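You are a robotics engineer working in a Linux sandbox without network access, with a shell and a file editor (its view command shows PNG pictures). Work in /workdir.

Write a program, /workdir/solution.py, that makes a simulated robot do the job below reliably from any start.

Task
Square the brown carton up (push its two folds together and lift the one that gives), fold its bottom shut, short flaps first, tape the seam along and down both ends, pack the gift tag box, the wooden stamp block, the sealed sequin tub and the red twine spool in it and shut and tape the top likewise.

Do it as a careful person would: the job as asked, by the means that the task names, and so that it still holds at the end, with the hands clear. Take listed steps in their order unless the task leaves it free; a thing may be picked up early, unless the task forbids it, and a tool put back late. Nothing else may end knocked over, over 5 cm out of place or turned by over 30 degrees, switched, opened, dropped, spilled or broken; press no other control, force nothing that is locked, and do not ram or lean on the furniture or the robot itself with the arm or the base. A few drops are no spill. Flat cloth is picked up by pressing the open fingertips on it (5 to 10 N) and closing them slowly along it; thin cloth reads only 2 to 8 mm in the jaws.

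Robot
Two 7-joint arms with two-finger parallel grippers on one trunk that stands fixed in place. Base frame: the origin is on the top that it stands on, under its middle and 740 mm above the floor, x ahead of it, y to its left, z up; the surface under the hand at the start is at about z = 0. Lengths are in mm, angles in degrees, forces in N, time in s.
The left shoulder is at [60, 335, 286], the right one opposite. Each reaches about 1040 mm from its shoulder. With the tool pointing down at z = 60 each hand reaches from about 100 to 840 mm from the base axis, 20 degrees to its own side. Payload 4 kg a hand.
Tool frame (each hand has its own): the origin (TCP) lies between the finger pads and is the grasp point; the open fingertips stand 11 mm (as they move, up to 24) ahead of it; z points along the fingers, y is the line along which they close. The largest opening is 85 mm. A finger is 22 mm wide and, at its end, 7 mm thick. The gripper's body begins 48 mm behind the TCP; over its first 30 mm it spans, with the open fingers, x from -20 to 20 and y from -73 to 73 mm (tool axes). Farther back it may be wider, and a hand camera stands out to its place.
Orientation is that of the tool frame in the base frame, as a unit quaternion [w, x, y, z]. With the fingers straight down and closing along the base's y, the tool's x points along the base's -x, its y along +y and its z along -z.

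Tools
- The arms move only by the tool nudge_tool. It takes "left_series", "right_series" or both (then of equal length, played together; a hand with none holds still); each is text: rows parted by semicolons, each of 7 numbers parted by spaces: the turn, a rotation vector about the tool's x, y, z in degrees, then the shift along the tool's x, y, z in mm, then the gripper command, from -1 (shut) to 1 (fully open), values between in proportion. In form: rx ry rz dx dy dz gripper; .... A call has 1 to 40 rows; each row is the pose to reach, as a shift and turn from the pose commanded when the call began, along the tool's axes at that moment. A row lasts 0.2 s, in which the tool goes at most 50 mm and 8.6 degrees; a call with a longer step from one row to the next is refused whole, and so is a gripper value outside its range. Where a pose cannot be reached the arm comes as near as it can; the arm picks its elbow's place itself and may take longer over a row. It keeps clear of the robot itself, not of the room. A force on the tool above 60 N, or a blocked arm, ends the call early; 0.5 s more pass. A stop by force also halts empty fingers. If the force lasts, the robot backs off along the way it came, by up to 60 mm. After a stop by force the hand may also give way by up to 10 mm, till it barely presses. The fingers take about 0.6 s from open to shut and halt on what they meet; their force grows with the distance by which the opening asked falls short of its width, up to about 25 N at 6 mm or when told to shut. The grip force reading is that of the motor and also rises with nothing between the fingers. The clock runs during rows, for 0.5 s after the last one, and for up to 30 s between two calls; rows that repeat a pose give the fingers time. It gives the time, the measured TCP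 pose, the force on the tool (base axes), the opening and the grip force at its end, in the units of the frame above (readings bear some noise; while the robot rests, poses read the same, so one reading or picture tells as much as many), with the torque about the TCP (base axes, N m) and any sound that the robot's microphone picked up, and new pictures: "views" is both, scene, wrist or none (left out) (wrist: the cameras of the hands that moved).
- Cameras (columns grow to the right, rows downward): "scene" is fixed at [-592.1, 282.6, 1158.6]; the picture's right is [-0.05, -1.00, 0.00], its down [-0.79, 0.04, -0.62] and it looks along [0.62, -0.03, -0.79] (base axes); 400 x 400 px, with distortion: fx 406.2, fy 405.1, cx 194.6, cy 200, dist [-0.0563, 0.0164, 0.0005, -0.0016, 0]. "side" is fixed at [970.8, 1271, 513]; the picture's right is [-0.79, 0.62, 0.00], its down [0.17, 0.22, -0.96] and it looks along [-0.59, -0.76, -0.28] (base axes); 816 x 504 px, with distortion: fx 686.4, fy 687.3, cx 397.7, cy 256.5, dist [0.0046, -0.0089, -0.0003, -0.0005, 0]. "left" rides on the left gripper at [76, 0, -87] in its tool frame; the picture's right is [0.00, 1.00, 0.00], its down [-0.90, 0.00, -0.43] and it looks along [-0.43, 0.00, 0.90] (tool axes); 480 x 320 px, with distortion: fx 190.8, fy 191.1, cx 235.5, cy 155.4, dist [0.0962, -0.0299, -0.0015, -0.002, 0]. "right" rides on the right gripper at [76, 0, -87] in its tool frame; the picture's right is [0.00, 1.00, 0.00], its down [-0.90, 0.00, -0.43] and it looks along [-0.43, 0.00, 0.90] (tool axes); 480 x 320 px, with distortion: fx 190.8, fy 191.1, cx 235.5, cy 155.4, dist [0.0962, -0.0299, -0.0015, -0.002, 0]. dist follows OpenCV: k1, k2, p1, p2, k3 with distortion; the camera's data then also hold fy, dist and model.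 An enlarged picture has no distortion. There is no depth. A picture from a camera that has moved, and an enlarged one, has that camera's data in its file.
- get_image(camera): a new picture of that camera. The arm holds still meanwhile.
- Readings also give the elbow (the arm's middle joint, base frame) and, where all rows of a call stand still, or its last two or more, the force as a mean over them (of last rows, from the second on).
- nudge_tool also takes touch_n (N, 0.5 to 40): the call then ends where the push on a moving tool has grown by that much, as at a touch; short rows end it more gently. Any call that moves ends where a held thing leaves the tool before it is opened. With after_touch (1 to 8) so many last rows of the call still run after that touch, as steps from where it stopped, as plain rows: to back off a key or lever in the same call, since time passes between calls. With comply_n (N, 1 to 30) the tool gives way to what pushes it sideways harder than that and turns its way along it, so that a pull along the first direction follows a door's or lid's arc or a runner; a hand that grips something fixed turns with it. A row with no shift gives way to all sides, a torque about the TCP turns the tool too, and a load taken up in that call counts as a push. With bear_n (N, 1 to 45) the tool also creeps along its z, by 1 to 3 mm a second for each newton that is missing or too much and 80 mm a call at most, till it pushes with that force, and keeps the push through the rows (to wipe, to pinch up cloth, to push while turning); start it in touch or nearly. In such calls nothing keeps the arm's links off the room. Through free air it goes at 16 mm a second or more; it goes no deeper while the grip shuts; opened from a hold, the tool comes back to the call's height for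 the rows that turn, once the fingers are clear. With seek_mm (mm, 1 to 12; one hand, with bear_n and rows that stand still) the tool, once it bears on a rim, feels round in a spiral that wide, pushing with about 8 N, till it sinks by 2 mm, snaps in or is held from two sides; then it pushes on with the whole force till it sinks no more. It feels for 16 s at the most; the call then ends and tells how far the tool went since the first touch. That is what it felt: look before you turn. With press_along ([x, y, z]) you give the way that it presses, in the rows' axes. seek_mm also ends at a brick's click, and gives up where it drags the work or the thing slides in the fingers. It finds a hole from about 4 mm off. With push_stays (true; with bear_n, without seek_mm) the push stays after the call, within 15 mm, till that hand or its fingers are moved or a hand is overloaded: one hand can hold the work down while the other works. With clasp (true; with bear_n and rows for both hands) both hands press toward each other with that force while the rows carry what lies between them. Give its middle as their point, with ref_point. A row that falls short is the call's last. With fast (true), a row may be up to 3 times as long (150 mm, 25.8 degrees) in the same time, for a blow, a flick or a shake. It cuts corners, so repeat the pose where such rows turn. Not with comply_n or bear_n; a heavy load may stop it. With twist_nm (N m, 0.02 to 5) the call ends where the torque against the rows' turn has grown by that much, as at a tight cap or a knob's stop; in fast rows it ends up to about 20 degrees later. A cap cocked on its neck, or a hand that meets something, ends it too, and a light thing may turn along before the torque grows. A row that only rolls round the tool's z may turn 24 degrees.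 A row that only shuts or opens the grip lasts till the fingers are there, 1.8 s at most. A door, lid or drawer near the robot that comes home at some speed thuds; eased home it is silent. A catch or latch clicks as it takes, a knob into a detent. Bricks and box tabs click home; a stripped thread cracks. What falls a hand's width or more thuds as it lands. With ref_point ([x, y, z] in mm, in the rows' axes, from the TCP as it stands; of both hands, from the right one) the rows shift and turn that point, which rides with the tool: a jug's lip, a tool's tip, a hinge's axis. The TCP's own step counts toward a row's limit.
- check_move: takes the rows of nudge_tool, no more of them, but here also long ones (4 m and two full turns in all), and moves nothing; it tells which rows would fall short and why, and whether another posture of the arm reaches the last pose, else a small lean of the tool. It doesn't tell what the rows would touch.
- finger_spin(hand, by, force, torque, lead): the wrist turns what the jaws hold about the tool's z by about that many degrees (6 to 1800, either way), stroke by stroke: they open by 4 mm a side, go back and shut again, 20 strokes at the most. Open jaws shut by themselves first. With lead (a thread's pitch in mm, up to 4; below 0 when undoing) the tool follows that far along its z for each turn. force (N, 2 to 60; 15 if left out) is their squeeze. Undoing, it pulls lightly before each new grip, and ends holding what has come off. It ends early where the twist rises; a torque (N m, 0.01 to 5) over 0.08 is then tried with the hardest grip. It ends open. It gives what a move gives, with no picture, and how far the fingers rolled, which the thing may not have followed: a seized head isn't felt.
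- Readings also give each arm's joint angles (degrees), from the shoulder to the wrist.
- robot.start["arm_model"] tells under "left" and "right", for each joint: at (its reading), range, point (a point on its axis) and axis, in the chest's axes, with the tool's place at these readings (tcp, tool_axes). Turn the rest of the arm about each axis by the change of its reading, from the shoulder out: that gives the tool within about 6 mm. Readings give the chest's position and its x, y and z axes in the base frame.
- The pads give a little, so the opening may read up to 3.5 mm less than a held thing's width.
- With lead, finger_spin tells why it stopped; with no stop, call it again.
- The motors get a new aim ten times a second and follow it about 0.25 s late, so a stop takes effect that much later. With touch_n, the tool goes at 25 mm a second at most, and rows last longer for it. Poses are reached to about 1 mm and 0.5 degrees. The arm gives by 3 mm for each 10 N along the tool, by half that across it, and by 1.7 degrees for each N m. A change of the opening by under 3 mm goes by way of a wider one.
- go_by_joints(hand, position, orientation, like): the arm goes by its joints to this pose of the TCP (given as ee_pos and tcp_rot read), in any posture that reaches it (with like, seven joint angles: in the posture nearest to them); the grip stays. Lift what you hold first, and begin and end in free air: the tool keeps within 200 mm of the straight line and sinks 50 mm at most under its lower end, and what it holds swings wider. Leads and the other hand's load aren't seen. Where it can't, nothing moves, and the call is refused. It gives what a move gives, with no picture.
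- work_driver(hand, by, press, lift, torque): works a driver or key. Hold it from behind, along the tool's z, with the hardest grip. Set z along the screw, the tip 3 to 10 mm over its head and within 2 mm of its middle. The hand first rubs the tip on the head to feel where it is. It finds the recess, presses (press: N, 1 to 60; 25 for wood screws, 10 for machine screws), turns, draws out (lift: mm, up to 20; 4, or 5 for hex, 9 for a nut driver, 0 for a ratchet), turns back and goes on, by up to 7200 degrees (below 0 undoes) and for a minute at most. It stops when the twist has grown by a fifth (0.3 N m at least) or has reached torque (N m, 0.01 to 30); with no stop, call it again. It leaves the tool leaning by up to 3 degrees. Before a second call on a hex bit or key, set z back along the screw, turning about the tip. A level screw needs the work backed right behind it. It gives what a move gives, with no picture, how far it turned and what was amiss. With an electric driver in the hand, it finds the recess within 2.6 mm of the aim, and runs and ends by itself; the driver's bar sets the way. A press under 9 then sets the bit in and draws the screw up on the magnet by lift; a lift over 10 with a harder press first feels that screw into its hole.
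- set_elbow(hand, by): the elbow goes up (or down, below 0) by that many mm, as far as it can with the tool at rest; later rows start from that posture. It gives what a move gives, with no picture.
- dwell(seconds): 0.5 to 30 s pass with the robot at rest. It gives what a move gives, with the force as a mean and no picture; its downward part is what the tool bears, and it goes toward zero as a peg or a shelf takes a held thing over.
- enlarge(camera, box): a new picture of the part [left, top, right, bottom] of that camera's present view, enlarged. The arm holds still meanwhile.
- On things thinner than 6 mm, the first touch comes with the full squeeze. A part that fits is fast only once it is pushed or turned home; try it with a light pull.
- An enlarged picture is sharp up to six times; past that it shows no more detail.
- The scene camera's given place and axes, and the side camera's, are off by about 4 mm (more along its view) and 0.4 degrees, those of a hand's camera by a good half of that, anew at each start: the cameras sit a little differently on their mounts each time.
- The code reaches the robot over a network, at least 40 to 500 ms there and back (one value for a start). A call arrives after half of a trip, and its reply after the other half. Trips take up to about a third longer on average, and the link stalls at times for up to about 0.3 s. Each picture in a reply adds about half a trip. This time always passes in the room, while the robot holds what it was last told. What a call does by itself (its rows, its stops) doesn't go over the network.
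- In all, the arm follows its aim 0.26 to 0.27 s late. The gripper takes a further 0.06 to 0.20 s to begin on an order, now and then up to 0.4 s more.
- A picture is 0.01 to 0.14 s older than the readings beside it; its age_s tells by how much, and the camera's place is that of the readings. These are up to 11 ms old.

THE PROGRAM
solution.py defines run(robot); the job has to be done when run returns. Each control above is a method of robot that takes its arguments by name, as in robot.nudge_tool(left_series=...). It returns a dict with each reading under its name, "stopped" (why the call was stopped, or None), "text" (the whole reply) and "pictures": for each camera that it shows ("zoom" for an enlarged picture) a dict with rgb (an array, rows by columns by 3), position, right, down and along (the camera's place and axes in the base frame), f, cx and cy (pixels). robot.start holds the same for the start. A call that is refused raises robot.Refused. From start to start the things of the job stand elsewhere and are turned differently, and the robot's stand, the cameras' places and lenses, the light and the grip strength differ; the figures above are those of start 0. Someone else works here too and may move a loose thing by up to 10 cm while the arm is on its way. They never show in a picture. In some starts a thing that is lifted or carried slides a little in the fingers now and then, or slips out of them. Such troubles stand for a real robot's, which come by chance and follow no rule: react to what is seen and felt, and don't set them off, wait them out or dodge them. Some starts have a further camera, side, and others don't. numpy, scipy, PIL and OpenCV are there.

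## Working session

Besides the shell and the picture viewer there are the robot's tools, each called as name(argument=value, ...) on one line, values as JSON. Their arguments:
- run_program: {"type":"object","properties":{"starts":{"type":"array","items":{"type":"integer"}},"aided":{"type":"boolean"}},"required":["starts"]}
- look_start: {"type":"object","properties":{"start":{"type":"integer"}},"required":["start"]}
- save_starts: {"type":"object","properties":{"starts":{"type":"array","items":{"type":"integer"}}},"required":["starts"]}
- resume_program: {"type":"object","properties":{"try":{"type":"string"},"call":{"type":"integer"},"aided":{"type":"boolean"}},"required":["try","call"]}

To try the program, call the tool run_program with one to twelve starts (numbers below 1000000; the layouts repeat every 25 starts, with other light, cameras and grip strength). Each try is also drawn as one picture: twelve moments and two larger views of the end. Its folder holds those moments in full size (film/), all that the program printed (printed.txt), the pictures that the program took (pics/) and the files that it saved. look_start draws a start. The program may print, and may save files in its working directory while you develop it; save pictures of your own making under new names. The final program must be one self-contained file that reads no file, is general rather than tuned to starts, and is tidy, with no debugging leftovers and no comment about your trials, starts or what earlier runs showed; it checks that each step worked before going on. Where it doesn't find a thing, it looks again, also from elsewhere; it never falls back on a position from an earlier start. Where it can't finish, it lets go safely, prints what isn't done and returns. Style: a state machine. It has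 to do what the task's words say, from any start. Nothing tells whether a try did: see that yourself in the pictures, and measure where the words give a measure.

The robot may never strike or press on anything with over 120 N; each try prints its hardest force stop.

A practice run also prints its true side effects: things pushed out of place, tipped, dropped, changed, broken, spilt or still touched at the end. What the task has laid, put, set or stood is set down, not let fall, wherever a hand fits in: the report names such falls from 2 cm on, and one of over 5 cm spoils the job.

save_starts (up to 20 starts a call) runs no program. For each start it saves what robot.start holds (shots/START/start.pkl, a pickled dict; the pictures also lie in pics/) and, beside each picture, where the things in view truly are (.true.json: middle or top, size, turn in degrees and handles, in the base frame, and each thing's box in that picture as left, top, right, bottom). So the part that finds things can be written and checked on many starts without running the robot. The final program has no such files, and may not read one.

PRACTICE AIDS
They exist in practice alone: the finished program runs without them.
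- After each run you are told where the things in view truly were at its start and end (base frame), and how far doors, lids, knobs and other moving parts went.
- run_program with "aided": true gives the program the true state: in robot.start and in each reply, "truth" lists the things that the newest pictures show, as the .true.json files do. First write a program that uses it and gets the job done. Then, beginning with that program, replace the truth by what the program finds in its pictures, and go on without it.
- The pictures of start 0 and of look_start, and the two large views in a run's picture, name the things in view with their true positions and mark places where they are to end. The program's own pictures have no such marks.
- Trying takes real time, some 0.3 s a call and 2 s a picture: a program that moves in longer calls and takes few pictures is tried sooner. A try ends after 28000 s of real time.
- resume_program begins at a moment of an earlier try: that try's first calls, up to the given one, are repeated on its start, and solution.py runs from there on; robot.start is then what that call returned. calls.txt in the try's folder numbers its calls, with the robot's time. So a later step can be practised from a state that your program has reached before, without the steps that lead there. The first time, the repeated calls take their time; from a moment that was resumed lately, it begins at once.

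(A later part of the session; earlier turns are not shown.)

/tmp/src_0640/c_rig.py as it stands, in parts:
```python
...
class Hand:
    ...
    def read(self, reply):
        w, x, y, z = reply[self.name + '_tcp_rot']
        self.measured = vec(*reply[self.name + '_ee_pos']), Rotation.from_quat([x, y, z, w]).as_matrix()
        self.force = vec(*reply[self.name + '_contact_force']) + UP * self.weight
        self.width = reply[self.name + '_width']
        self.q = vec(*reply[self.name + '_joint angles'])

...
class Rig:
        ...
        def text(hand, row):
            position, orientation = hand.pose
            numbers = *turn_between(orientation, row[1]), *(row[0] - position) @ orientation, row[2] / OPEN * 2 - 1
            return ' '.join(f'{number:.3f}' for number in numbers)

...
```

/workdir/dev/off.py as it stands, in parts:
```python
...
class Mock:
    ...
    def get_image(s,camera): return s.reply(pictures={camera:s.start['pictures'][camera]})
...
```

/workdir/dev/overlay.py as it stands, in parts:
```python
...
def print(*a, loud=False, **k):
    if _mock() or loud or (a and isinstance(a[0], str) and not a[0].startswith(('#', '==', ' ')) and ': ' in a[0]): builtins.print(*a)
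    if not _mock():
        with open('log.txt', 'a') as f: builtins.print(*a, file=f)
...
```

View /workdir/dev/m.png

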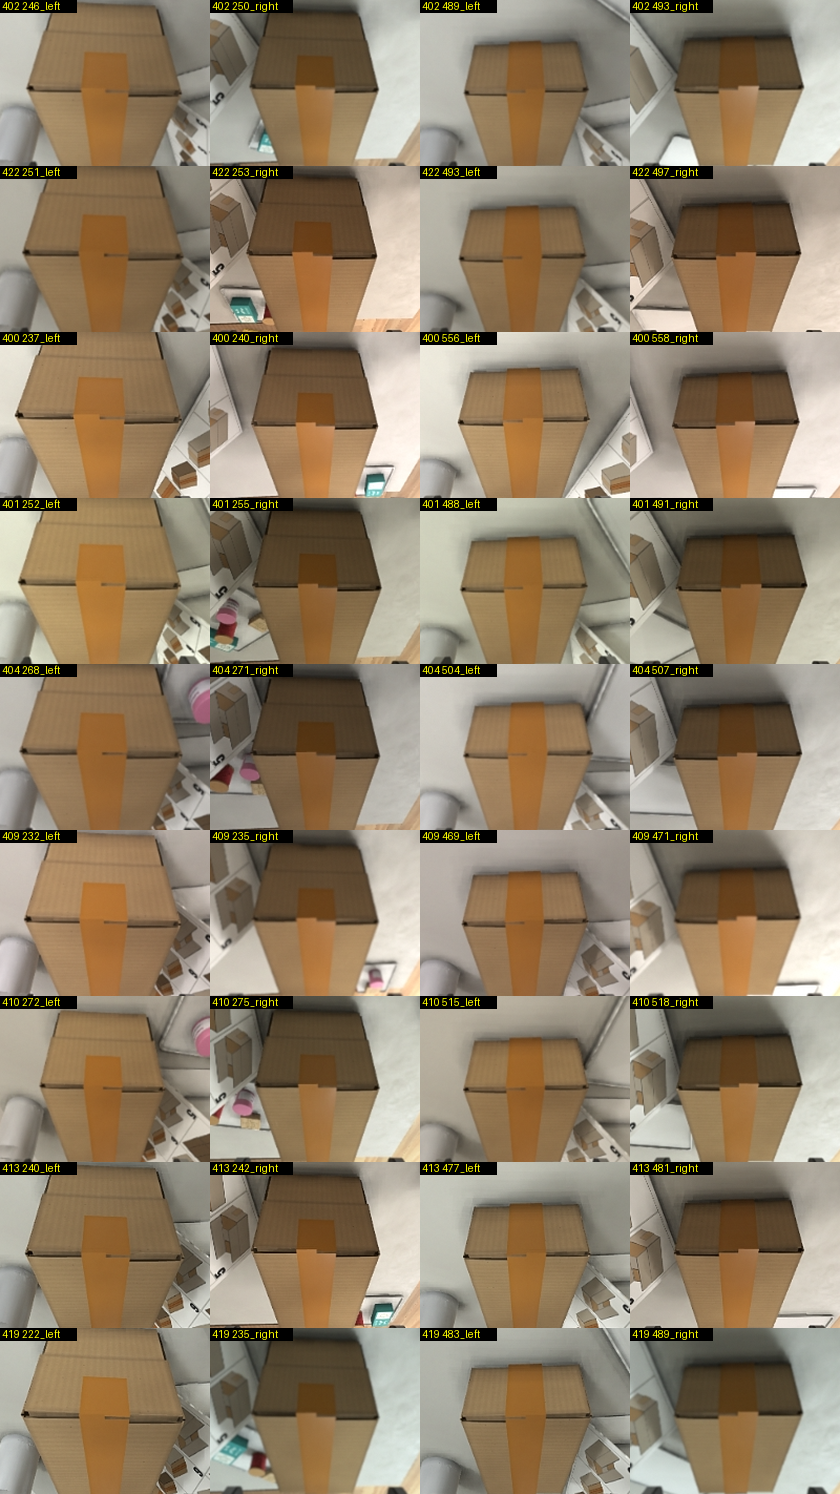

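```bash
cd /workdir && sed -n '140,215p' runs/093_start421/calls.txt | sed 's/ s nudge_tool/N/g; s/ s go_by_joints/J/g; s/ s get_image/I/g; s/ /:/' | tr '\n' ' '; echo; ls runs/093_start421/pics | grep png | sed -n '12,26p' | tr '\n' ' '; echo; ls runs/093_start417/pics | grep png | sed -n '14,34p' | tr '\n' ' '; grep -n "def find_gun" -A32 src/e_vision.py; grep -n "GUN_TURNED\|LIES_FLAT\|GUN_LIES" src/d_things.py
```

```text
140:377.8N 141:380.8N 142:382.4N 143:384.1N 144:385.6N 145:390.9N 146:392.2N 147:393.4N 148:394.7N 149:396.0N 150:397.3N 151:398.6N 152:402.6N 153:403.9N 154:406.2N 155:407.7N 156:409.2N 157:411.4N 158:414.7N 159:417.2 s set_elbow 160:424.5N 161:427.9N 162:429.4N 163:430.9N 164:432.4N 165:433.8N 166:435.1N 167:437.6N 168:439.5N 169:441.8N 170:443.2N 171:449.4N 172:463.9N 173:464.7N 174:467.3J 175:468.2N 176:474.6N 177:476.3N 178:477.8N 179:479.2N 180:481.2N 181:481.3I 182:485.1N 183:486.6J 184:492.1N 185:494.0J 186:495.1N 187:497.1J 188:499.1N 189:501.7J 190:502.7N 191:503.9J 192:504.1I 193:508.6N 194:509.9J 195:510.0I 196:513.8N 197:515.1J 198:515.3I 199:517.5N 200:519.5J 201:519.7I 202:526.7N 203:528.1J 204:528.2I 205:530.2N 206:531.3N 207:534.0N 208:536.0N 209:539.1N 210:541.3N 211:542.6J 212:542.8I 213:546.7N 214:557.8N 215:558.0I 
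087_left.png 098_left.png 105_left.png 116_left.png 151_left.png 155_left.png 166_right.png 170_left.png 218_left.png 230_left.png 233_left.png 236_right.png 240_left.png 243_left.png 251_right.png 
112_left.png 120_left.png 131_left.png 172_left.png 176_left.png 187_right.png 194_left.png 199_left.png 201_left.png 213_right.png 220_left.png 224_right.png 232_left.png 246_right.png 257_left.png 261_right.png 266_left.png 270_right.png 276_left.png 292_left.png 297_left.png 308:def find_gun(sight, guess, handled):
309-    """The tape gun, flat near a guess or else by a patch of its colour. Once handled, it may lie in any way."""
310-    def flat(guess, *more):
311-        return matches(sight, functools.partial(gun_model, 0), guess, *more)
312-
313-    found = guess and best_of((match for match in flat(guess) if match.whole > .5), .7)
314-    if found:
315-        return found
316-    candidates = [match for point in patches(sight, 'teal', 45, 1200, 7000) for match in flat(Spot(point, 0), 150, 180)]
317-    if not handled:
318-        return best_of(candidates, .5)
319-    for lie in GUN_LIES:
320-        side, height = side_up(lie), gun_frame(Spot((0, 0), 0), lie)[0][2] + 14
321-        for point in patches(sight, 'teal', height, 500, 7000):
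322-            reach, slack = (70, (5, 5, 2.5)) if side else (150, (8, 8, 8))
323-            for match in matches(sight, functools.partial(gun_model, side), Spot(point, 0), reach, 180, lie, slack):
324-                match.worth *= .85
325-                candidates.append(match)
326-    found = best_of(candidates, .6, 5)
327-    return found if found and found.whole > .5 else None
328-
329-
330-def find_hold(sight, hand, side, hold):
331-    """The hand's pose on the tape gun that it holds from that side, which was about hold."""
332-    lie = 90 * side, 0, 0
333-    level, parts = gun_frame(Spot((0, 0), 0), lie), gun_model(side, *lie)
334-    hand, camera = placed(level, hold), seen_from(hand, (sight.position, sight.axes))
335-    sight.position, sight.axes = placed(hand, camera)
336-
337-    def model(raised, lift):
338-        return [(colour, (part - level[0]) @ rot(Y, raised) + level[0] + UP * lift) for colour, part in parts]
339-
340-    found = best_of((Match(sight, model, Spot((30 - 30 * cos(raised), 0), 0), (raised, -30 * sin(raised)), (5, 4))
34:GUN_LIES = LIES_FLAT, _, _, _, ON_NOSE = (0, 0, 0), (90, 7, 0), (180, 4, 0), (-90, 22, 0), (-90, -48, 0)
36:GUN_TURNED = LIES_FLAT, (30, -6, 0), ON_NOSE, ON_NOSE
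```

```bash
cd /workdir && cat > solution.py <<'EOF'
def run(robot):
    s = robot.start
    print(s['t'], 'L', s['left_ee_pos'], s['left_contact_force'], s['left_width'], 'R', s['right_ee_pos'], s['right_contact_force'], s['right_width'])
    print(s['text'][-300:])
    robot.get_image(camera='left'); robot.get_image(camera='right')
EOF
python3 - <<'EOF'
from PIL import Image, ImageDraw
ns=['194_left','199_left','201_left','213_right','220_left','232_left']
W=Image.new('RGB',(1440,640))
for k,n in enumerate(ns):
    W.paste(Image.open(f'runs/093_start417/pics/{n}.png').convert('RGB'),(k%3*480,k//3*320)); ImageDraw.Draw(W).text((k%3*480+3,k//3*320+3),n,fill='red')
W.save('dev/m.png')
EOF
```

```text
(no output)
```

resume_program(try="093_start421", call=154)

```text
start 421: the program ran to its end; ended at 407 s after 2 calls; force stops 0; side effects: order tray was pushed out of place; tape gun is still touched; picture: runs/094_start421/film.png
truly, at the start (base frame, mm): brown carton middle [113.0, 198.0, 2.0], turned -135.0 degrees; gift tag box middle [409.0, 589.0, 20.0], turned -22.0 degrees; brown carton inside top [82.0, 230.0, 79.0], turned -135.0 degrees; wooden stamp block middle [297.0, 453.0, 16.0], turned -29.0 degrees; sealed sequin tub middle [384.0, 419.0, 29.0], turned -25.0 degrees; red twine spool middle [382.0, 507.0, 34.0], turned 155.0 degrees; carton leaflet middle [325.0, -14.0, 133.0], turned -135.0 degrees; order tray middle [371.0, 507.0, 5.0], turned -25.0 degrees
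truly, at the end (base frame, mm): brown carton middle [263.0, 332.0, 127.0], turned -136.0 degrees; gift tag box middle [640.0, 365.0, 20.0], turned -22.0 degrees; brown carton inside top [317.0, 277.0, 171.0], turned -136.0 degrees; wooden stamp block middle [527.0, 230.0, 16.0], turned -29.0 degrees; sealed sequin tub middle [614.0, 195.0, 29.0], turned -25.0 degrees; red twine spool middle [613.0, 284.0, 34.0], turned 155.0 degrees; brown carton back bottom flap middle [339.0, 245.0, 177.0], turned to 89.6 degrees (shut 90.0, open 0.0); teal tape gun middle [221.0, 176.0, 321.0], turned 43.0 degrees; brown carton left bottom flap middle [366.0, 327.0, 173.0], turned to 89.7 degrees (shut 90.0, open 0.0); brown carton back wall middle [365.0, 218.0, 127.0], turned to 92.6 degrees (shut 90.0, open 0.0); brown carton front bottom flap middle [284.0, 310.0, 200.0], turned to 52.7 degrees (shut 90.0, open 0.0); brown carton left wall middle [395.0, 353.0, 127.0], turned to 87.4 degrees (shut 90.0, open 0.0); brown carton right bottom flap middle [262.0, 222.0, 173.0], turned to 89.7 degrees (shut 90.0, open 0.0); brown carton back top flap middle [365.0, 218.0, 38.0], turned to 1.6 degrees (shut 90.0, open 0.0); brown carton right wall middle [234.0, 197.0, 127.0], turned to 87.4 degrees (shut 90.0, open 0.0); brown carton left top flap middle [395.0, 353.0, 42.0], turned to 0.0 degrees (shut 90.0, open 0.0)
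truly, parts that move: brown carton left top flap turns from 90 (shut) to 0 (open) degrees: 0 at the start, 0 to 0 on the way, 0 at the end; brown carton left wall turns from 90 (shut) to 0 (open) degrees: 2 at the start, 2 to 135.1 on the way, 87.4 at the end; brown carton front top flap turns from 90 (shut) to 0 (open) degrees: 0 at the start, 0 to 6.6 on the way, 1.5 at the end; brown carton left bottom flap turns from 90 (shut) to 0 (open) degrees: 0 at the start, 0 to 134.8 on the way, 89.7 at the end; brown carton back top flap turns from 90 (shut) to 0 (open) degrees: 0 at the start, -2.9 to 1.7 on the way, 1.6 at the end; brown carton back wall turns from 90 (shut) to 0 (open) degrees: 178 at the start, 45 to 178 on the way, 92.6 at the end; brown carton front bottom flap turns from 90 (shut) to 0 (open) degrees: 0 at the start, 0 to 90.3 on the way, 52.7 at the end; brown carton back bottom flap turns from 90 (shut) to 0 (open) degrees: 0 at the start, 0 to 90.4 on the way, 89.6 at the end
406.2 L [223.7, 182.5, 378.3] [0.3, -0.1, -1.0] 21.8 R [402.1, 256.1, 228.5] [0.0, 0.2, 0.0] 34.4
dth: 34.4
right_finger_force: 0.1
right_joint angles: [-123.9, -55.7, -148.6, 40.4, 129.5, -91.2, 96.7]
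right_elbow: [242.8, -33.0, 520.4]
right joints allow a turn about the tool's z of: [270.0, -80.0]
chest position: [0.1, 0.1, 285.9]
chest axes: [[1.0, 0.0, 0.0], [0.0, 1.0, 0.0], [0.0, 0.0, 1.0]]
```

```bash
cd /workdir && cp /tmp/sol_0640.py solution.py
```

```text
(no output)
```

View /workdir/dev/m.png

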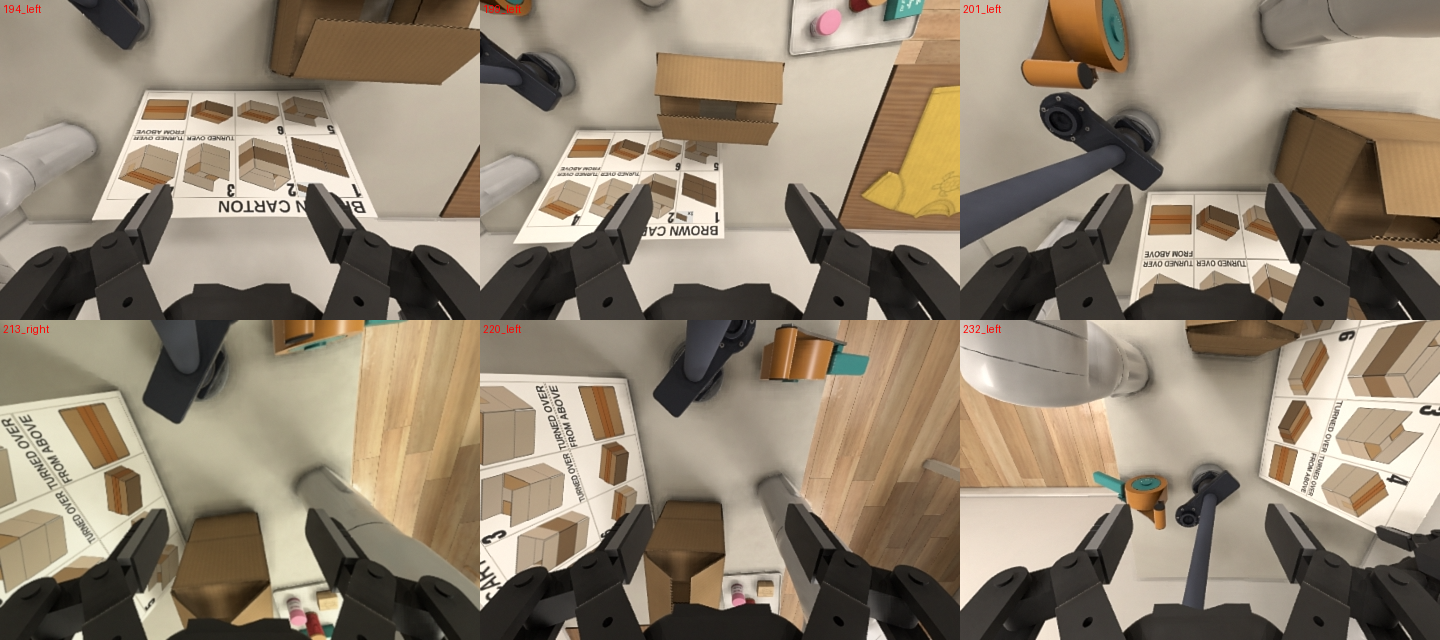

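```bash
cd /workdir && cat > solution.py <<'EOF'
def run(robot):
    s = robot.start
    print(s['t'], 'L', s['left_ee_pos'], s['left_contact_force'], s['left_width'], 'R', s['right_ee_pos'], s['right_contact_force'], s['right_width'])
    robot.get_image(camera='left'); robot.get_image(camera='right')
EOF
sed -n '124,140p' runs/093_start421/calls.txt | sed 's/ s nudge_tool/N/g; s/ s go_by_joints/J/g; s/ s get_image/I/g; s/ /:/' | tr '\n' ' '; grep -n "def seam_pose" -A22 src/f_moves.py
```

```text
124:335.4I 125:337.5N 126:338.6N 127:341.4N 128:342.9N 129:346.0N 130:348.6N 131:350.3J 132:351.4N 133:352.4J 134:352.6I 135:356.2N 136:370.7N 137:370.9I 138:373.4N 139:374.5N 140:377.8N 101:def seam_pose(carton, height, opening):
102-    """The right hand's fingertips either side of the seam, near the end that the tape gun comes to last."""
103-    orientation = leaning(heading(carton.yaw - 110), 20, camera=heading(carton.yaw - 150))
104-    return fingertips_at(carton.at(48, 0, height + 5.5), orientation, opening)
105-
106-
107-def aside_pose(carton, height, lean, turn):
108-    """The right hand's fingertips on the back flap, out of the tape gun's way, its camera turned from the back."""
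109-    orientation = leaning(-carton.y, lean, camera=heading(carton.yaw - 90 - turn))
110-    return fingertips_at(carton.at(48, -56, height), orientation, normal=UP)
111-
112-
113-def gun_lifts(gun, lie, hold):
114-    """Ways up from the bench for the hand with the gun: straight, or first out from under what stands over it."""
115-    grip = placed(gun_frame(gun, lie), hold)
116-    return [[shifted(grip, gun.axes @ by) for by in ((0, 0, 0), (0, 0, 15), (*out, 25), (*out, 160))]
117-            for out in ((0, 0), (0, -30), (-50, 0), (-30, -50), (0, 30))]
118-
119-
120-def roller_pose(carton, x, z, lean, tilt, hold):
121-    """The hand's pose with the gun's roller there over the seam, its handle leaning forward and tilted back."""
122-    gun = rot(carton.x, tilt) @ axes(carton.y, -UP * cos(lean) - carton.x * sin(lean))
123-    return placed((carton.at(x, 0, z) - gun @ ROLLER, gun), hold)
```

resume_program(try="093_start421", call=144)

```text
start 421: the program ran to its end; ended at 386 s after 2 calls; force stops 0; side effects: order tray was pushed out of place; order box back bottom is still touched; tape gun is still touched; picture: runs/095_start421/film.png
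truly, at the start (base frame, mm): brown carton middle [113.0, 198.0, 2.0], turned -135.0 degrees; gift tag box middle [409.0, 589.0, 20.0], turned -22.0 degrees; brown carton inside top [82.0, 230.0, 79.0], turned -135.0 degrees; wooden stamp block middle [297.0, 453.0, 16.0], turned -29.0 degrees; sealed sequin tub middle [384.0, 419.0, 29.0], turned -25.0 degrees; red twine spool middle [382.0, 507.0, 34.0], turned 155.0 degrees; carton leaflet middle [325.0, -14.0, 133.0], turned -135.0 degrees; order tray middle [371.0, 507.0, 5.0], turned -25.0 degrees
truly, at the end (base frame, mm): brown carton middle [262.0, 336.0, 126.0], turned -136.0 degrees; gift tag box middle [640.0, 365.0, 20.0], turned -22.0 degrees; brown carton inside top [315.0, 280.0, 171.0], turned -136.0 degrees; wooden stamp block middle [527.0, 230.0, 16.0], turned -29.0 degrees; sealed sequin tub middle [614.0, 195.0, 29.0], turned -25.0 degrees; red twine spool middle [613.0, 284.0, 34.0], turned 155.0 degrees; brown carton left bottom flap middle [365.0, 330.0, 173.0], turned to 90.2 degrees (shut 90.0, open 0.0); brown carton back bottom flap middle [337.0, 248.0, 177.0], turned to 90.4 degrees (shut 90.0, open 0.0); teal tape gun middle [140.0, 101.0, 224.0], turned 44.0 degrees; brown carton front bottom flap middle [283.0, 314.0, 200.0], turned to 52.7 degrees (shut 90.0, open 0.0); brown carton left wall middle [394.0, 355.0, 126.0], turned to 87.4 degrees (shut 90.0, open 0.0); brown carton back wall middle [363.0, 220.0, 126.0], turned to 92.6 degrees (shut 90.0, open 0.0); brown carton right bottom flap middle [260.0, 226.0, 173.0], turned to 90.0 degrees (shut 90.0, open 0.0); brown carton left top flap middle [394.0, 355.0, 41.0], turned to 0.0 degrees (shut 90.0, open 0.0); brown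 carton back top flap middle [364.0, 219.0, 38.0], turned to -1.7 degrees (shut 90.0, open 0.0); brown carton right wall middle [232.0, 201.0, 126.0], turned to 87.4 degrees (shut 90.0, open 0.0)
truly, parts that move: brown carton left top flap turns from 90 (shut) to 0 (open) degrees: 0 at the start, 0 to 0 on the way, 0 at the end; brown carton left wall turns from 90 (shut) to 0 (open) degrees: 2 at the start, 2 to 135.1 on the way, 87.4 at the end; brown carton front top flap turns from 90 (shut) to 0 (open) degrees: 0 at the start, 0 to 6.6 on the way, 5.3 at the end; brown carton left bottom flap turns from 90 (shut) to 0 (open) degrees: 0 at the start, 0 to 134.8 on the way, 90.2 at the end; brown carton back top flap turns from 90 (shut) to 0 (open) degrees: 0 at the start, -2.9 to 1.7 on the way, -1.7 at the end; brown carton back wall turns from 90 (shut) to 0 (open) degrees: 178 at the start, 45 to 178 on the way, 92.6 at the end; brown carton front bottom flap turns from 90 (shut) to 0 (open) degrees: 0 at the start, 0 to 90.3 on the way, 52.7 at the end; brown carton back bottom flap turns from 90 (shut) to 0 (open) degrees: 0 at the start, 0 to 90.4 on the way, 90.4 at the end
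385.6 L [126.7, 92.1, 279.9] [-4.5, -4.3, -3.4] 22.3 R [364.5, 296.5, 197.5] [-0.1, -0.9, 23.5] 38.1
```

```bash
cd /workdir && cp /tmp/sol_0640.py solution.py; python3 - <<'EOF'
from PIL import Image, ImageDraw
import glob
fs=[f for r in ('095','094') for f in sorted(glob.glob(f'runs/{r}_start421/pics/*.png'))[-2:]]
W=Image.new('RGB',(1280,854))
for k,f in enumerate(fs):
    W.paste(Image.open(f).convert('RGB').resize((640,427),Image.LANCZOS),(k%2*640,k//2*427)); ImageDraw.Draw(W).text((k%2*640+3,k//2*427+3),f,fill='red')
W.save('dev/m.png')
EOF
```

```text
(no output)
```

View /workdir/dev/m.png

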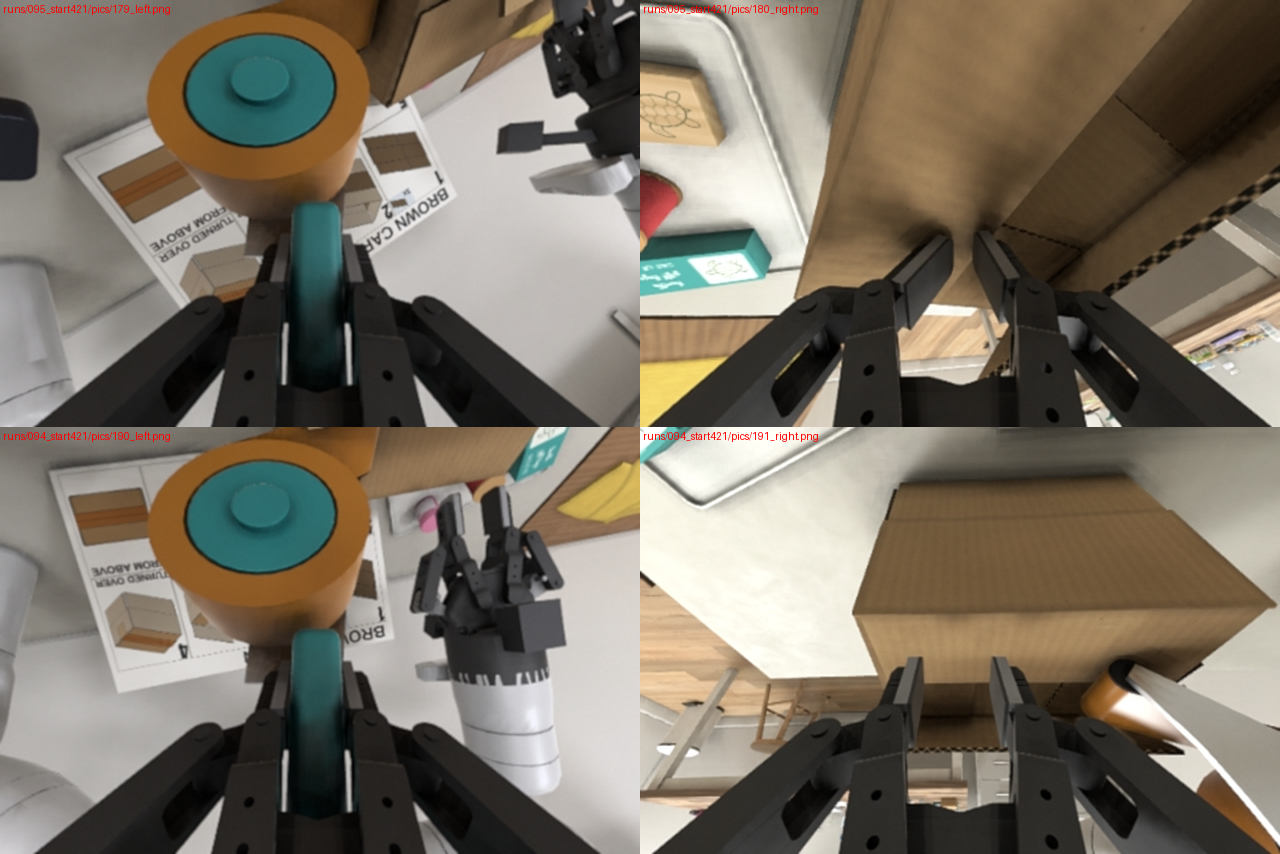

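```bash
cd /workdir && sed -n '22,62p' src/d_things.py; grep -n "^def matches" -A22 src/e_vision.py; grep -n "^def best_of" -A10 src/e_vision.py; grep -n "^def patches" -A14 src/e_vision.py; grep -n "^class Match" -A44 src/e_vision.py; cat runs/093_start417/pics/232_left.json | tr -d ' \n' | cut -c1-420; echo; cat dev/x10.py
```

```text
# The tape gun's frame: the origin is in the handle, x points to the nose and z up when it lies flat.
GUN, GUN_ROLLING = ((-55, 252), (-47, 82)), ((-62, 255), (-80, 80))
ROLLER, ROLLER_RADIUS = vec(238, -33, 0), 11
GUN_PARTS = {'handle': box((-58, 69), (-9, 12), (-14, 14)), 'roll': drum(128, 28, 53, -24, 24),
             'hub': drum(128, 28, 37, 26), 'under hub': drum(128, 28, 37, -26), 'knob': drum(128, 28, 12, 30),
             'roller': drum(*ROLLER[:2], ROLLER_RADIUS, -24, 24),
             'plate': np.c_[[54, 54, 158, 238, 231, 158], [-14, 40, 40, -28, -38, -25], [-29] * 6]}
GUN_BALLS = vec([-40, 0, 0, 20], [-10, 0, 0, 20], [190, -10, 0, 35], [235, -28, 0, 32],
                *[[133 + 26 * cos(angle), 27 + 26 * sin(angle), 0, 33] for angle in range(0, 360, 72)])
HANDLE = 21, 32                         # its width and its height
GUN_WEIGHT = 4.3
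# How the gun lies: rolled about its handle, its nose raised, and so far off the bench. It can rest in five ways.
GUN_LIES = LIES_FLAT, _, _, _, ON_NOSE = (0, 0, 0), (90, 7, 0), (180, 4, 0), (-90, 22, 0), (-90, -48, 0)
# For each side that it may be held from: how it is set down so that it can be taken up from its top side next.
GUN_TURNED = LIES_FLAT, (30, -6, 0), ON_NOSE, ON_NOSE


def gun_frame(gun, lie):
    """The gun's origin and axes when it lies at that spot in that way."""
    rolled, raised, off = lie
    turn = rot(Y, -raised) @ rot(X, rolled)
    return gun.at(z=off - min((part @ turn[2]).min() for part in GUN_PARTS.values())), gun.axes @ turn


def side_up(lie):
    """Which of the gun's sides is up; 0 is its top side."""
    return round(lie[0] / 90) % 4


def gun_hold(side, lean=50):
    """The hand's pose on the handle from that side, in the gun's frame. At lean 50 the handle rests on the palm."""
    turn = rot(X, -90 * side)
    return turn @ vec(30, 0, (2, 8, 5, 2)[side]), turn @ leaning(-X, lean, camera=X)


GUN_GRIP = gun_hold(0)


def gun_in_hand(hold):
    """Balls that wrap the gun, in the frame of a hand that has this pose on it."""
    return np.c_[(GUN_BALLS[:, :3] - hold[0]) @ hold[1], GUN_BALLS[:, 3]]
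198:def matches(sight, model, guess, reach=130, turn=36, shape=(), slack=(), blur=2.5):
199-    return [Match(sight, model, spot, shape, slack) for spot in search(sight, model(*shape), guess, reach, turn, blur)]
200-
201-
202-def best_of(candidates, share=.6, doubt=2.0):
203-    """The best match, if it is good enough: that share of its edges is seen, and they fix its place."""
204-    best = max(candidates, key=lambda found: found.worth, default=None)
205-    return best if best and best.share >= share and best.doubt[:2].max() < doubt else None
206-
207-
208-def patches(sight, colour, height, least, most, count=3):
209-    """The middles of the patches of a colour that cover so many square mm if they lie at that height."""
210-    mask = (sight.tint(colour) * sight.clear > .55).astype(np.uint8)
211-    _, _, stats, pixels = cv2.connectedComponentsWithStats(mask)
212-    points = sight.on_level(pixels, height)
213-    depths = (points - sight.position) @ sight.axes[:, 2]
214-    areas = stats[:, cv2.CC_STAT_AREA] * (depths / sight.focal[0]) ** 2
215-    return [points[i] for i in np.argsort(-areas) if i and least < areas[i] < most and 0 < depths[i] < 900][:count]
216-
217-
218-def bench_model():
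219-    return [('bare', box((-900, 0), (-700, 0), [0]))]
220-
202:def best_of(candidates, share=.6, doubt=2.0):
203-    """The best match, if it is good enough: that share of its edges is seen, and they fix its place."""
204-    best = max(candidates, key=lambda found: found.worth, default=None)
205-    return best if best and best.share >= share and best.doubt[:2].max() < doubt else None
206-
207-
208-def patches(sight, colour, height, least, most, count=3):
209-    """The middles of the patches of a colour that cover so many square mm if they lie at that height."""
210-    mask = (sight.tint(colour) * sight.clear > .55).astype(np.uint8)
211-    _, _, stats, pixels = cv2.connectedComponentsWithStats(mask)
212-    points = sight.on_level(pixels, height)
208:def patches(sight, colour, height, least, most, count=3):
209-    """The middles of the patches of a colour that cover so many square mm if they lie at that height."""
210-    mask = (sight.tint(colour) * sight.clear > .55).astype(np.uint8)
211-    _, _, stats, pixels = cv2.connectedComponentsWithStats(mask)
212-    points = sight.on_level(pixels, height)
213-    depths = (points - sight.position) @ sight.axes[:, 2]
214-    areas = stats[:, cv2.CC_STAT_AREA] * (depths / sight.focal[0]) ** 2
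215-    return [points[i] for i in np.argsort(-areas) if i and least < areas[i] < most and 0 < depths[i] < 900][:count]
216-
217-
218-def bench_model():
219-    return [('bare', box((-900, 0), (-700, 0), [0]))]
220-
221-
222-def leaflet_model():
167:class Match:
168-    """A model drawn onto the edges near a first place. Its shape may change by about the slack of each value."""
169-
170-    def __init__(self, sight, model, spot, shape=(), slack=()):
171-        edges = {colour: sight.edges(colour, 1) for colour in {colour for colour, _ in model(*shape) if colour}}
172-        values = first = vec(*spot.centre[:2], spot.yaw, *shape)
173-        prior = np.diag(1 / vec(40, 40, 20, *slack) ** 2)
174-
175-        def pixels(values):
176-            return sight.pixels(outline.points(model(*values[3:]), Spot(values[:2], values[2])))
177-
178-        for window in (7, 5, 4, 3, 2, 2):
179-            outline = Outline(sight, model(*values[3:]), Spot(values[:2], values[2]), 4)
180-            now, offsets = pixels(values), np.arange(-2 * window, 2 * window + .1, .25)
181-            strength = outline.strength(edges, now + offsets[:, None, None] * outline.normals)
182-            best = (strength * np.exp(-(offsets[:, None] / window) ** 2 / 3)).argmax(0)
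183-            near = strength * (np.abs(offsets[:, None] - offsets[best]) < 1.6)
184-            misses = offsets[near.argmax(0)]
185-            weights = np.clip(near.max(0) * 5 - 1, 0, 1) / (1 + (2 * misses / window) ** 2) ** 2
186-            rates = np.array([((pixels(values + change) - now) * outline.normals).sum(1) / .1
187-                              for change in np.eye(len(values)) * .1])
188-            known = (rates * weights) @ rates.T / 4 + prior
189-            values = values + np.linalg.solve(known, (rates * weights) @ misses / 4 + prior @ (first - values))
190-        agree = (np.abs(misses) < 1.8) & (near.max(0) > .25)
191-        self.spot, self.shape, self.count = Spot(values[:2], values[2]), values[3:], agree.sum()
192-        self.share = self.count / max((sight.sample(sight.clear, now[None]) > .9).sum(), 1)
193-        self.whole = self.count / max(len(now), 1)
194-        self.doubt = np.sqrt(np.diag(np.linalg.inv(known)))
195-        self.worth = self.count * self.share
196-
197-
198-def matches(sight, model, guess, reach=130, turn=36, shape=(), slack=(), blur=2.5):
199-    return [Match(sight, model, spot, shape, slack) for spot in search(sight, model(*shape), guess, reach, turn, blur)]
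200-
201-
202-def best_of(candidates, share=.6, doubt=2.0):
203-    """The best match, if it is good enough: that share of its edges is seen, and they fix its place."""
204-    best = max(candidates, key=lambda found: found.worth, default=None)
205-    return best if best and best.share >= share and best.doubt[:2].max() < doubt else None
206-
207-
208-def patches(sight, colour, height, least, most, count=3):
209-    """The middles of the patches of a colour that cover so many square mm if they lie at that height."""
210-    mask = (sight.tint(colour) * sight.clear > .55).astype(np.uint8)
211-    _, _, stats, pixels = cv2.connectedComponentsWithStats(mask)
{"position":[152.6,203.0,504.7],"right":[0.7094,-0.7048,-0.0016],"down":[-0.6364,-0.6415,0.4283],"along":[-0.3029,-0.3028,-0.9037],"f":190.8,"cx":235.5,"cy":155.4,"fy":191.1,"dist":[0.0962,-0.0299,-0.0015,-0.002,0],"model":"radial","age_s":0.039}


def SETUP(job):
    for h in (job.left, job.right):
        h.pose, h.opening, h.load, h.weight = h.measured, min(h.width, OPEN), None, 0.0
        h.eye.slips = []
    job.carton = STATION
    job.furnish()
    job.look_at_carton()
    return 'centre_carton'
```

```bash
cd /workdir && cmp solution.py runs/093_start402/solution.py && echo same && cmp solution.py /tmp/sol_0640.py && echo same2 && wc -l solution.py && ls runs | tail -20
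```

```text
same
same2
2519 solution.py
087_start302
088_start302
089_start302
090_start302
091_start302
092_start302
093_start400
093_start401
093_start402
093_start404
093_start408
093_start409
093_start410
093_start413
093_start417
093_start419
093_start421
093_start422
094_start421
095_start421
```

```bash
cd /workdir && python3 -c "import ast,sys; ast.parse(open('solution.py').read()); print('parses')" && grep -nE "open\(|pickle|np\.load|imread|imwrite|\.save\(|truth|DEBUG|TODO|start ?[0-9]{2,}|trial|earlier run" solution.py | head -20; echo ---; grep -nE "^import|^from" solution.py; echo ---; sed -n 1,40p solution.py; echo ...; tail -70 solution.py
```

```text
parses
---
6:import collections
7:import functools
8:import itertools
9:import math
10:import re
12:import cv2
13:import numpy as np
14:from scipy.spatial.transform import Rotation
---
"""Squares a flat carton up, shuts and tapes its bottom, packs four things in it and shuts and tapes its top.

The job is a state machine (class Job). Each state looks first, acts, checks what came of it and names the
next state. Lengths are in mm, angles in degrees, forces in N; places are in the robot's base frame.
"""
import collections
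import functools
import itertools
import math
import re

import cv2
import numpy as np
from scipy.spatial.transform import Rotation


class Trouble(Exception):
    """A step did not go as it should."""


class NoWay(Trouble):
    """An arm cannot get to where it is wanted."""


# ---------------------------------------------------------------------------------------------- geometry

X, Y, UP = np.eye(3)
norm = np.linalg.norm


def vec(*values):
    return np.array(values, float)


def unit(v):
    return np.asarray(v, float) / norm(v)


def sin(degrees):
    return math.sin(math.radians(degrees))
...
        views = self.views_of(guess.at(z=item.size[2]), 260, hand)
        spot = self.look(item.name, views, lambda sight: find_item(sight, item, guess, 200)).spot
        self.items[item.name] = spot
        self.furnish()
        names, ways = tuple(self.items), self.item_ways(item, spot)
        others = [solid for name in ('carton', *names) if name != item.name for solid in rig.scenery[name]]
        ways.sort(key=lambda way: -min(8, hand_room(way[1], way[1][2], others)) // 2)
        above, grip = rig.choose(hand, ways, ignoring=(*names, 'other arm'), enough=12)
        self.reach(hand, [above, grip], ignoring=names)
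        seen = find_item(rig.sight(hand), item, spot)
        if not seen or not seen.spot.near(spot, 8):
            return 'pick'
        grip = shifted(grip, (seen.spot.centre - spot.centre) * .7)
        rig.go(hand, shifted(grip, UP * 55))
        if rig.go(hand, grip, touch_n=6) and hand.pose[0][2] > grip[0][2] + 7:
            raise Trouble(f'the fingers land on something beside the {item.name}')
        rig.grip(hand, SHUT)
        if abs(hand.width - item.size[1]) > 6:
            raise Trouble(f'the {item.name} is not in the fingers')
        hand.load, self.lost = item.in_hand(), None
        del self.items[item.name]
        self.furnish()
        rig.go(hand, above[:2], mm=25)
        return 'stow'

    def stow(self):
        """Sets the thing that the left hand holds down in the carton."""
        rig, hand, item = self.rig, self.left, self.to_pack()[0]
        places = [(item.place + by, SLID) for by in (0, -5, 4)]
        places += [(x, CEILING - FLOOR - item.support - item.size[2]) for x in (item.place, -20, 20, -70, 70)
                   if abs(x) + item.size[0] / 2 < HALF_LENGTH]
        for place, leeway in places:
            over, inside, near, down = packing_poses(self.carton, item, place)
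            self.reach(hand, [over, inside, near, down], ignoring=('carton',), shape=hand_balls(item.size[1]))
            rig.go(hand, inside, near, touch_n=6)
            height = self.set_down(hand, down, 14 + item.support)
            if height < leeway:
                break
            rig.go(hand, shifted(hand.pose, UP * 20), over, mm=25)
            if height > LID:
                self.look_at_carton()
        else:
            raise Trouble(f'the {item.name} does not come to stand')
        hand.load = None
        rig.grip(hand, item.size[1] + 12)
        rig.go(hand, shifted(hand.pose, UP * 45), inside, over, mm=25)
        self.done.append(item.name)
        return 'review'

    def make_way(self):
        """Slides the finished carton off the tray's own place, until it is seen to be."""
        carton, tray = self.look_at_carton(), self.tray.outline(*TRAY)
        lane = hull(np.r_[tray, self.tray_home.outline(*TRAY)])
        goal = carton if apart(carton.outline(*STANDING), lane) > 3 else self.floor.siding(carton, lane)
        if goal.near(carton, 8, 8):
            return 'return_tray'
        way = self.floor.way(STANDING, carton, goal, [tray, *self.floor.posts])
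        self.drag((self.left, self.right), way, [(x, 0, 2 * LID + 3) for x in (0, 40, -40)])
        return 'make_way'

    def return_tray(self):
        if self.look_at_tray([]).near(self.tray_home, 15, 8):
            self.done.append('tidy')
            return 'finish'
        self.slide_tray(self.tray_home)
        return 'return_tray'


def run(robot):
    Job(robot).run()
```

```bash
cd /workdir && for s in 402 422 400 401 404 408 409 410 413 417 419 421; do echo "== $s"; tail -n 3 runs/093_start$s/printed.txt | cut -c1-220; done
```

```text
== 402
The carton is packed, shut and taped.
== 422
The carton is packed, shut and taped.
== 400
pick: the load slipped out of the fingers
pick: the load slipped out of the fingers
The carton is packed, shut and taped.
== 401
The carton is packed, shut and taped.
== 404
The carton is packed, shut and taped.
== 408
check_tape: the tape is not seen all along the top seam and down its ends
The carton is packed, shut and taped.
== 409
The carton is packed, shut and taped.
== 410
The carton is packed, shut and taped.
== 413
The carton is packed, shut and taped.
== 417
seek_gun: cannot find the tape gun
seek_gun: cannot find the tape gun
Not done: shutting and taping its bottom; packing the gift tag box; packing the wooden stamp block; packing the sealed sequin tub; packing the red twine spool; shutting and taping its top; putting the tape gun and the tr
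== 419
The carton is packed, shut and taped.
== 421
check_tape: the tape is not seen all along the bottom seam and down its ends
The carton is packed, shut and taped.
```

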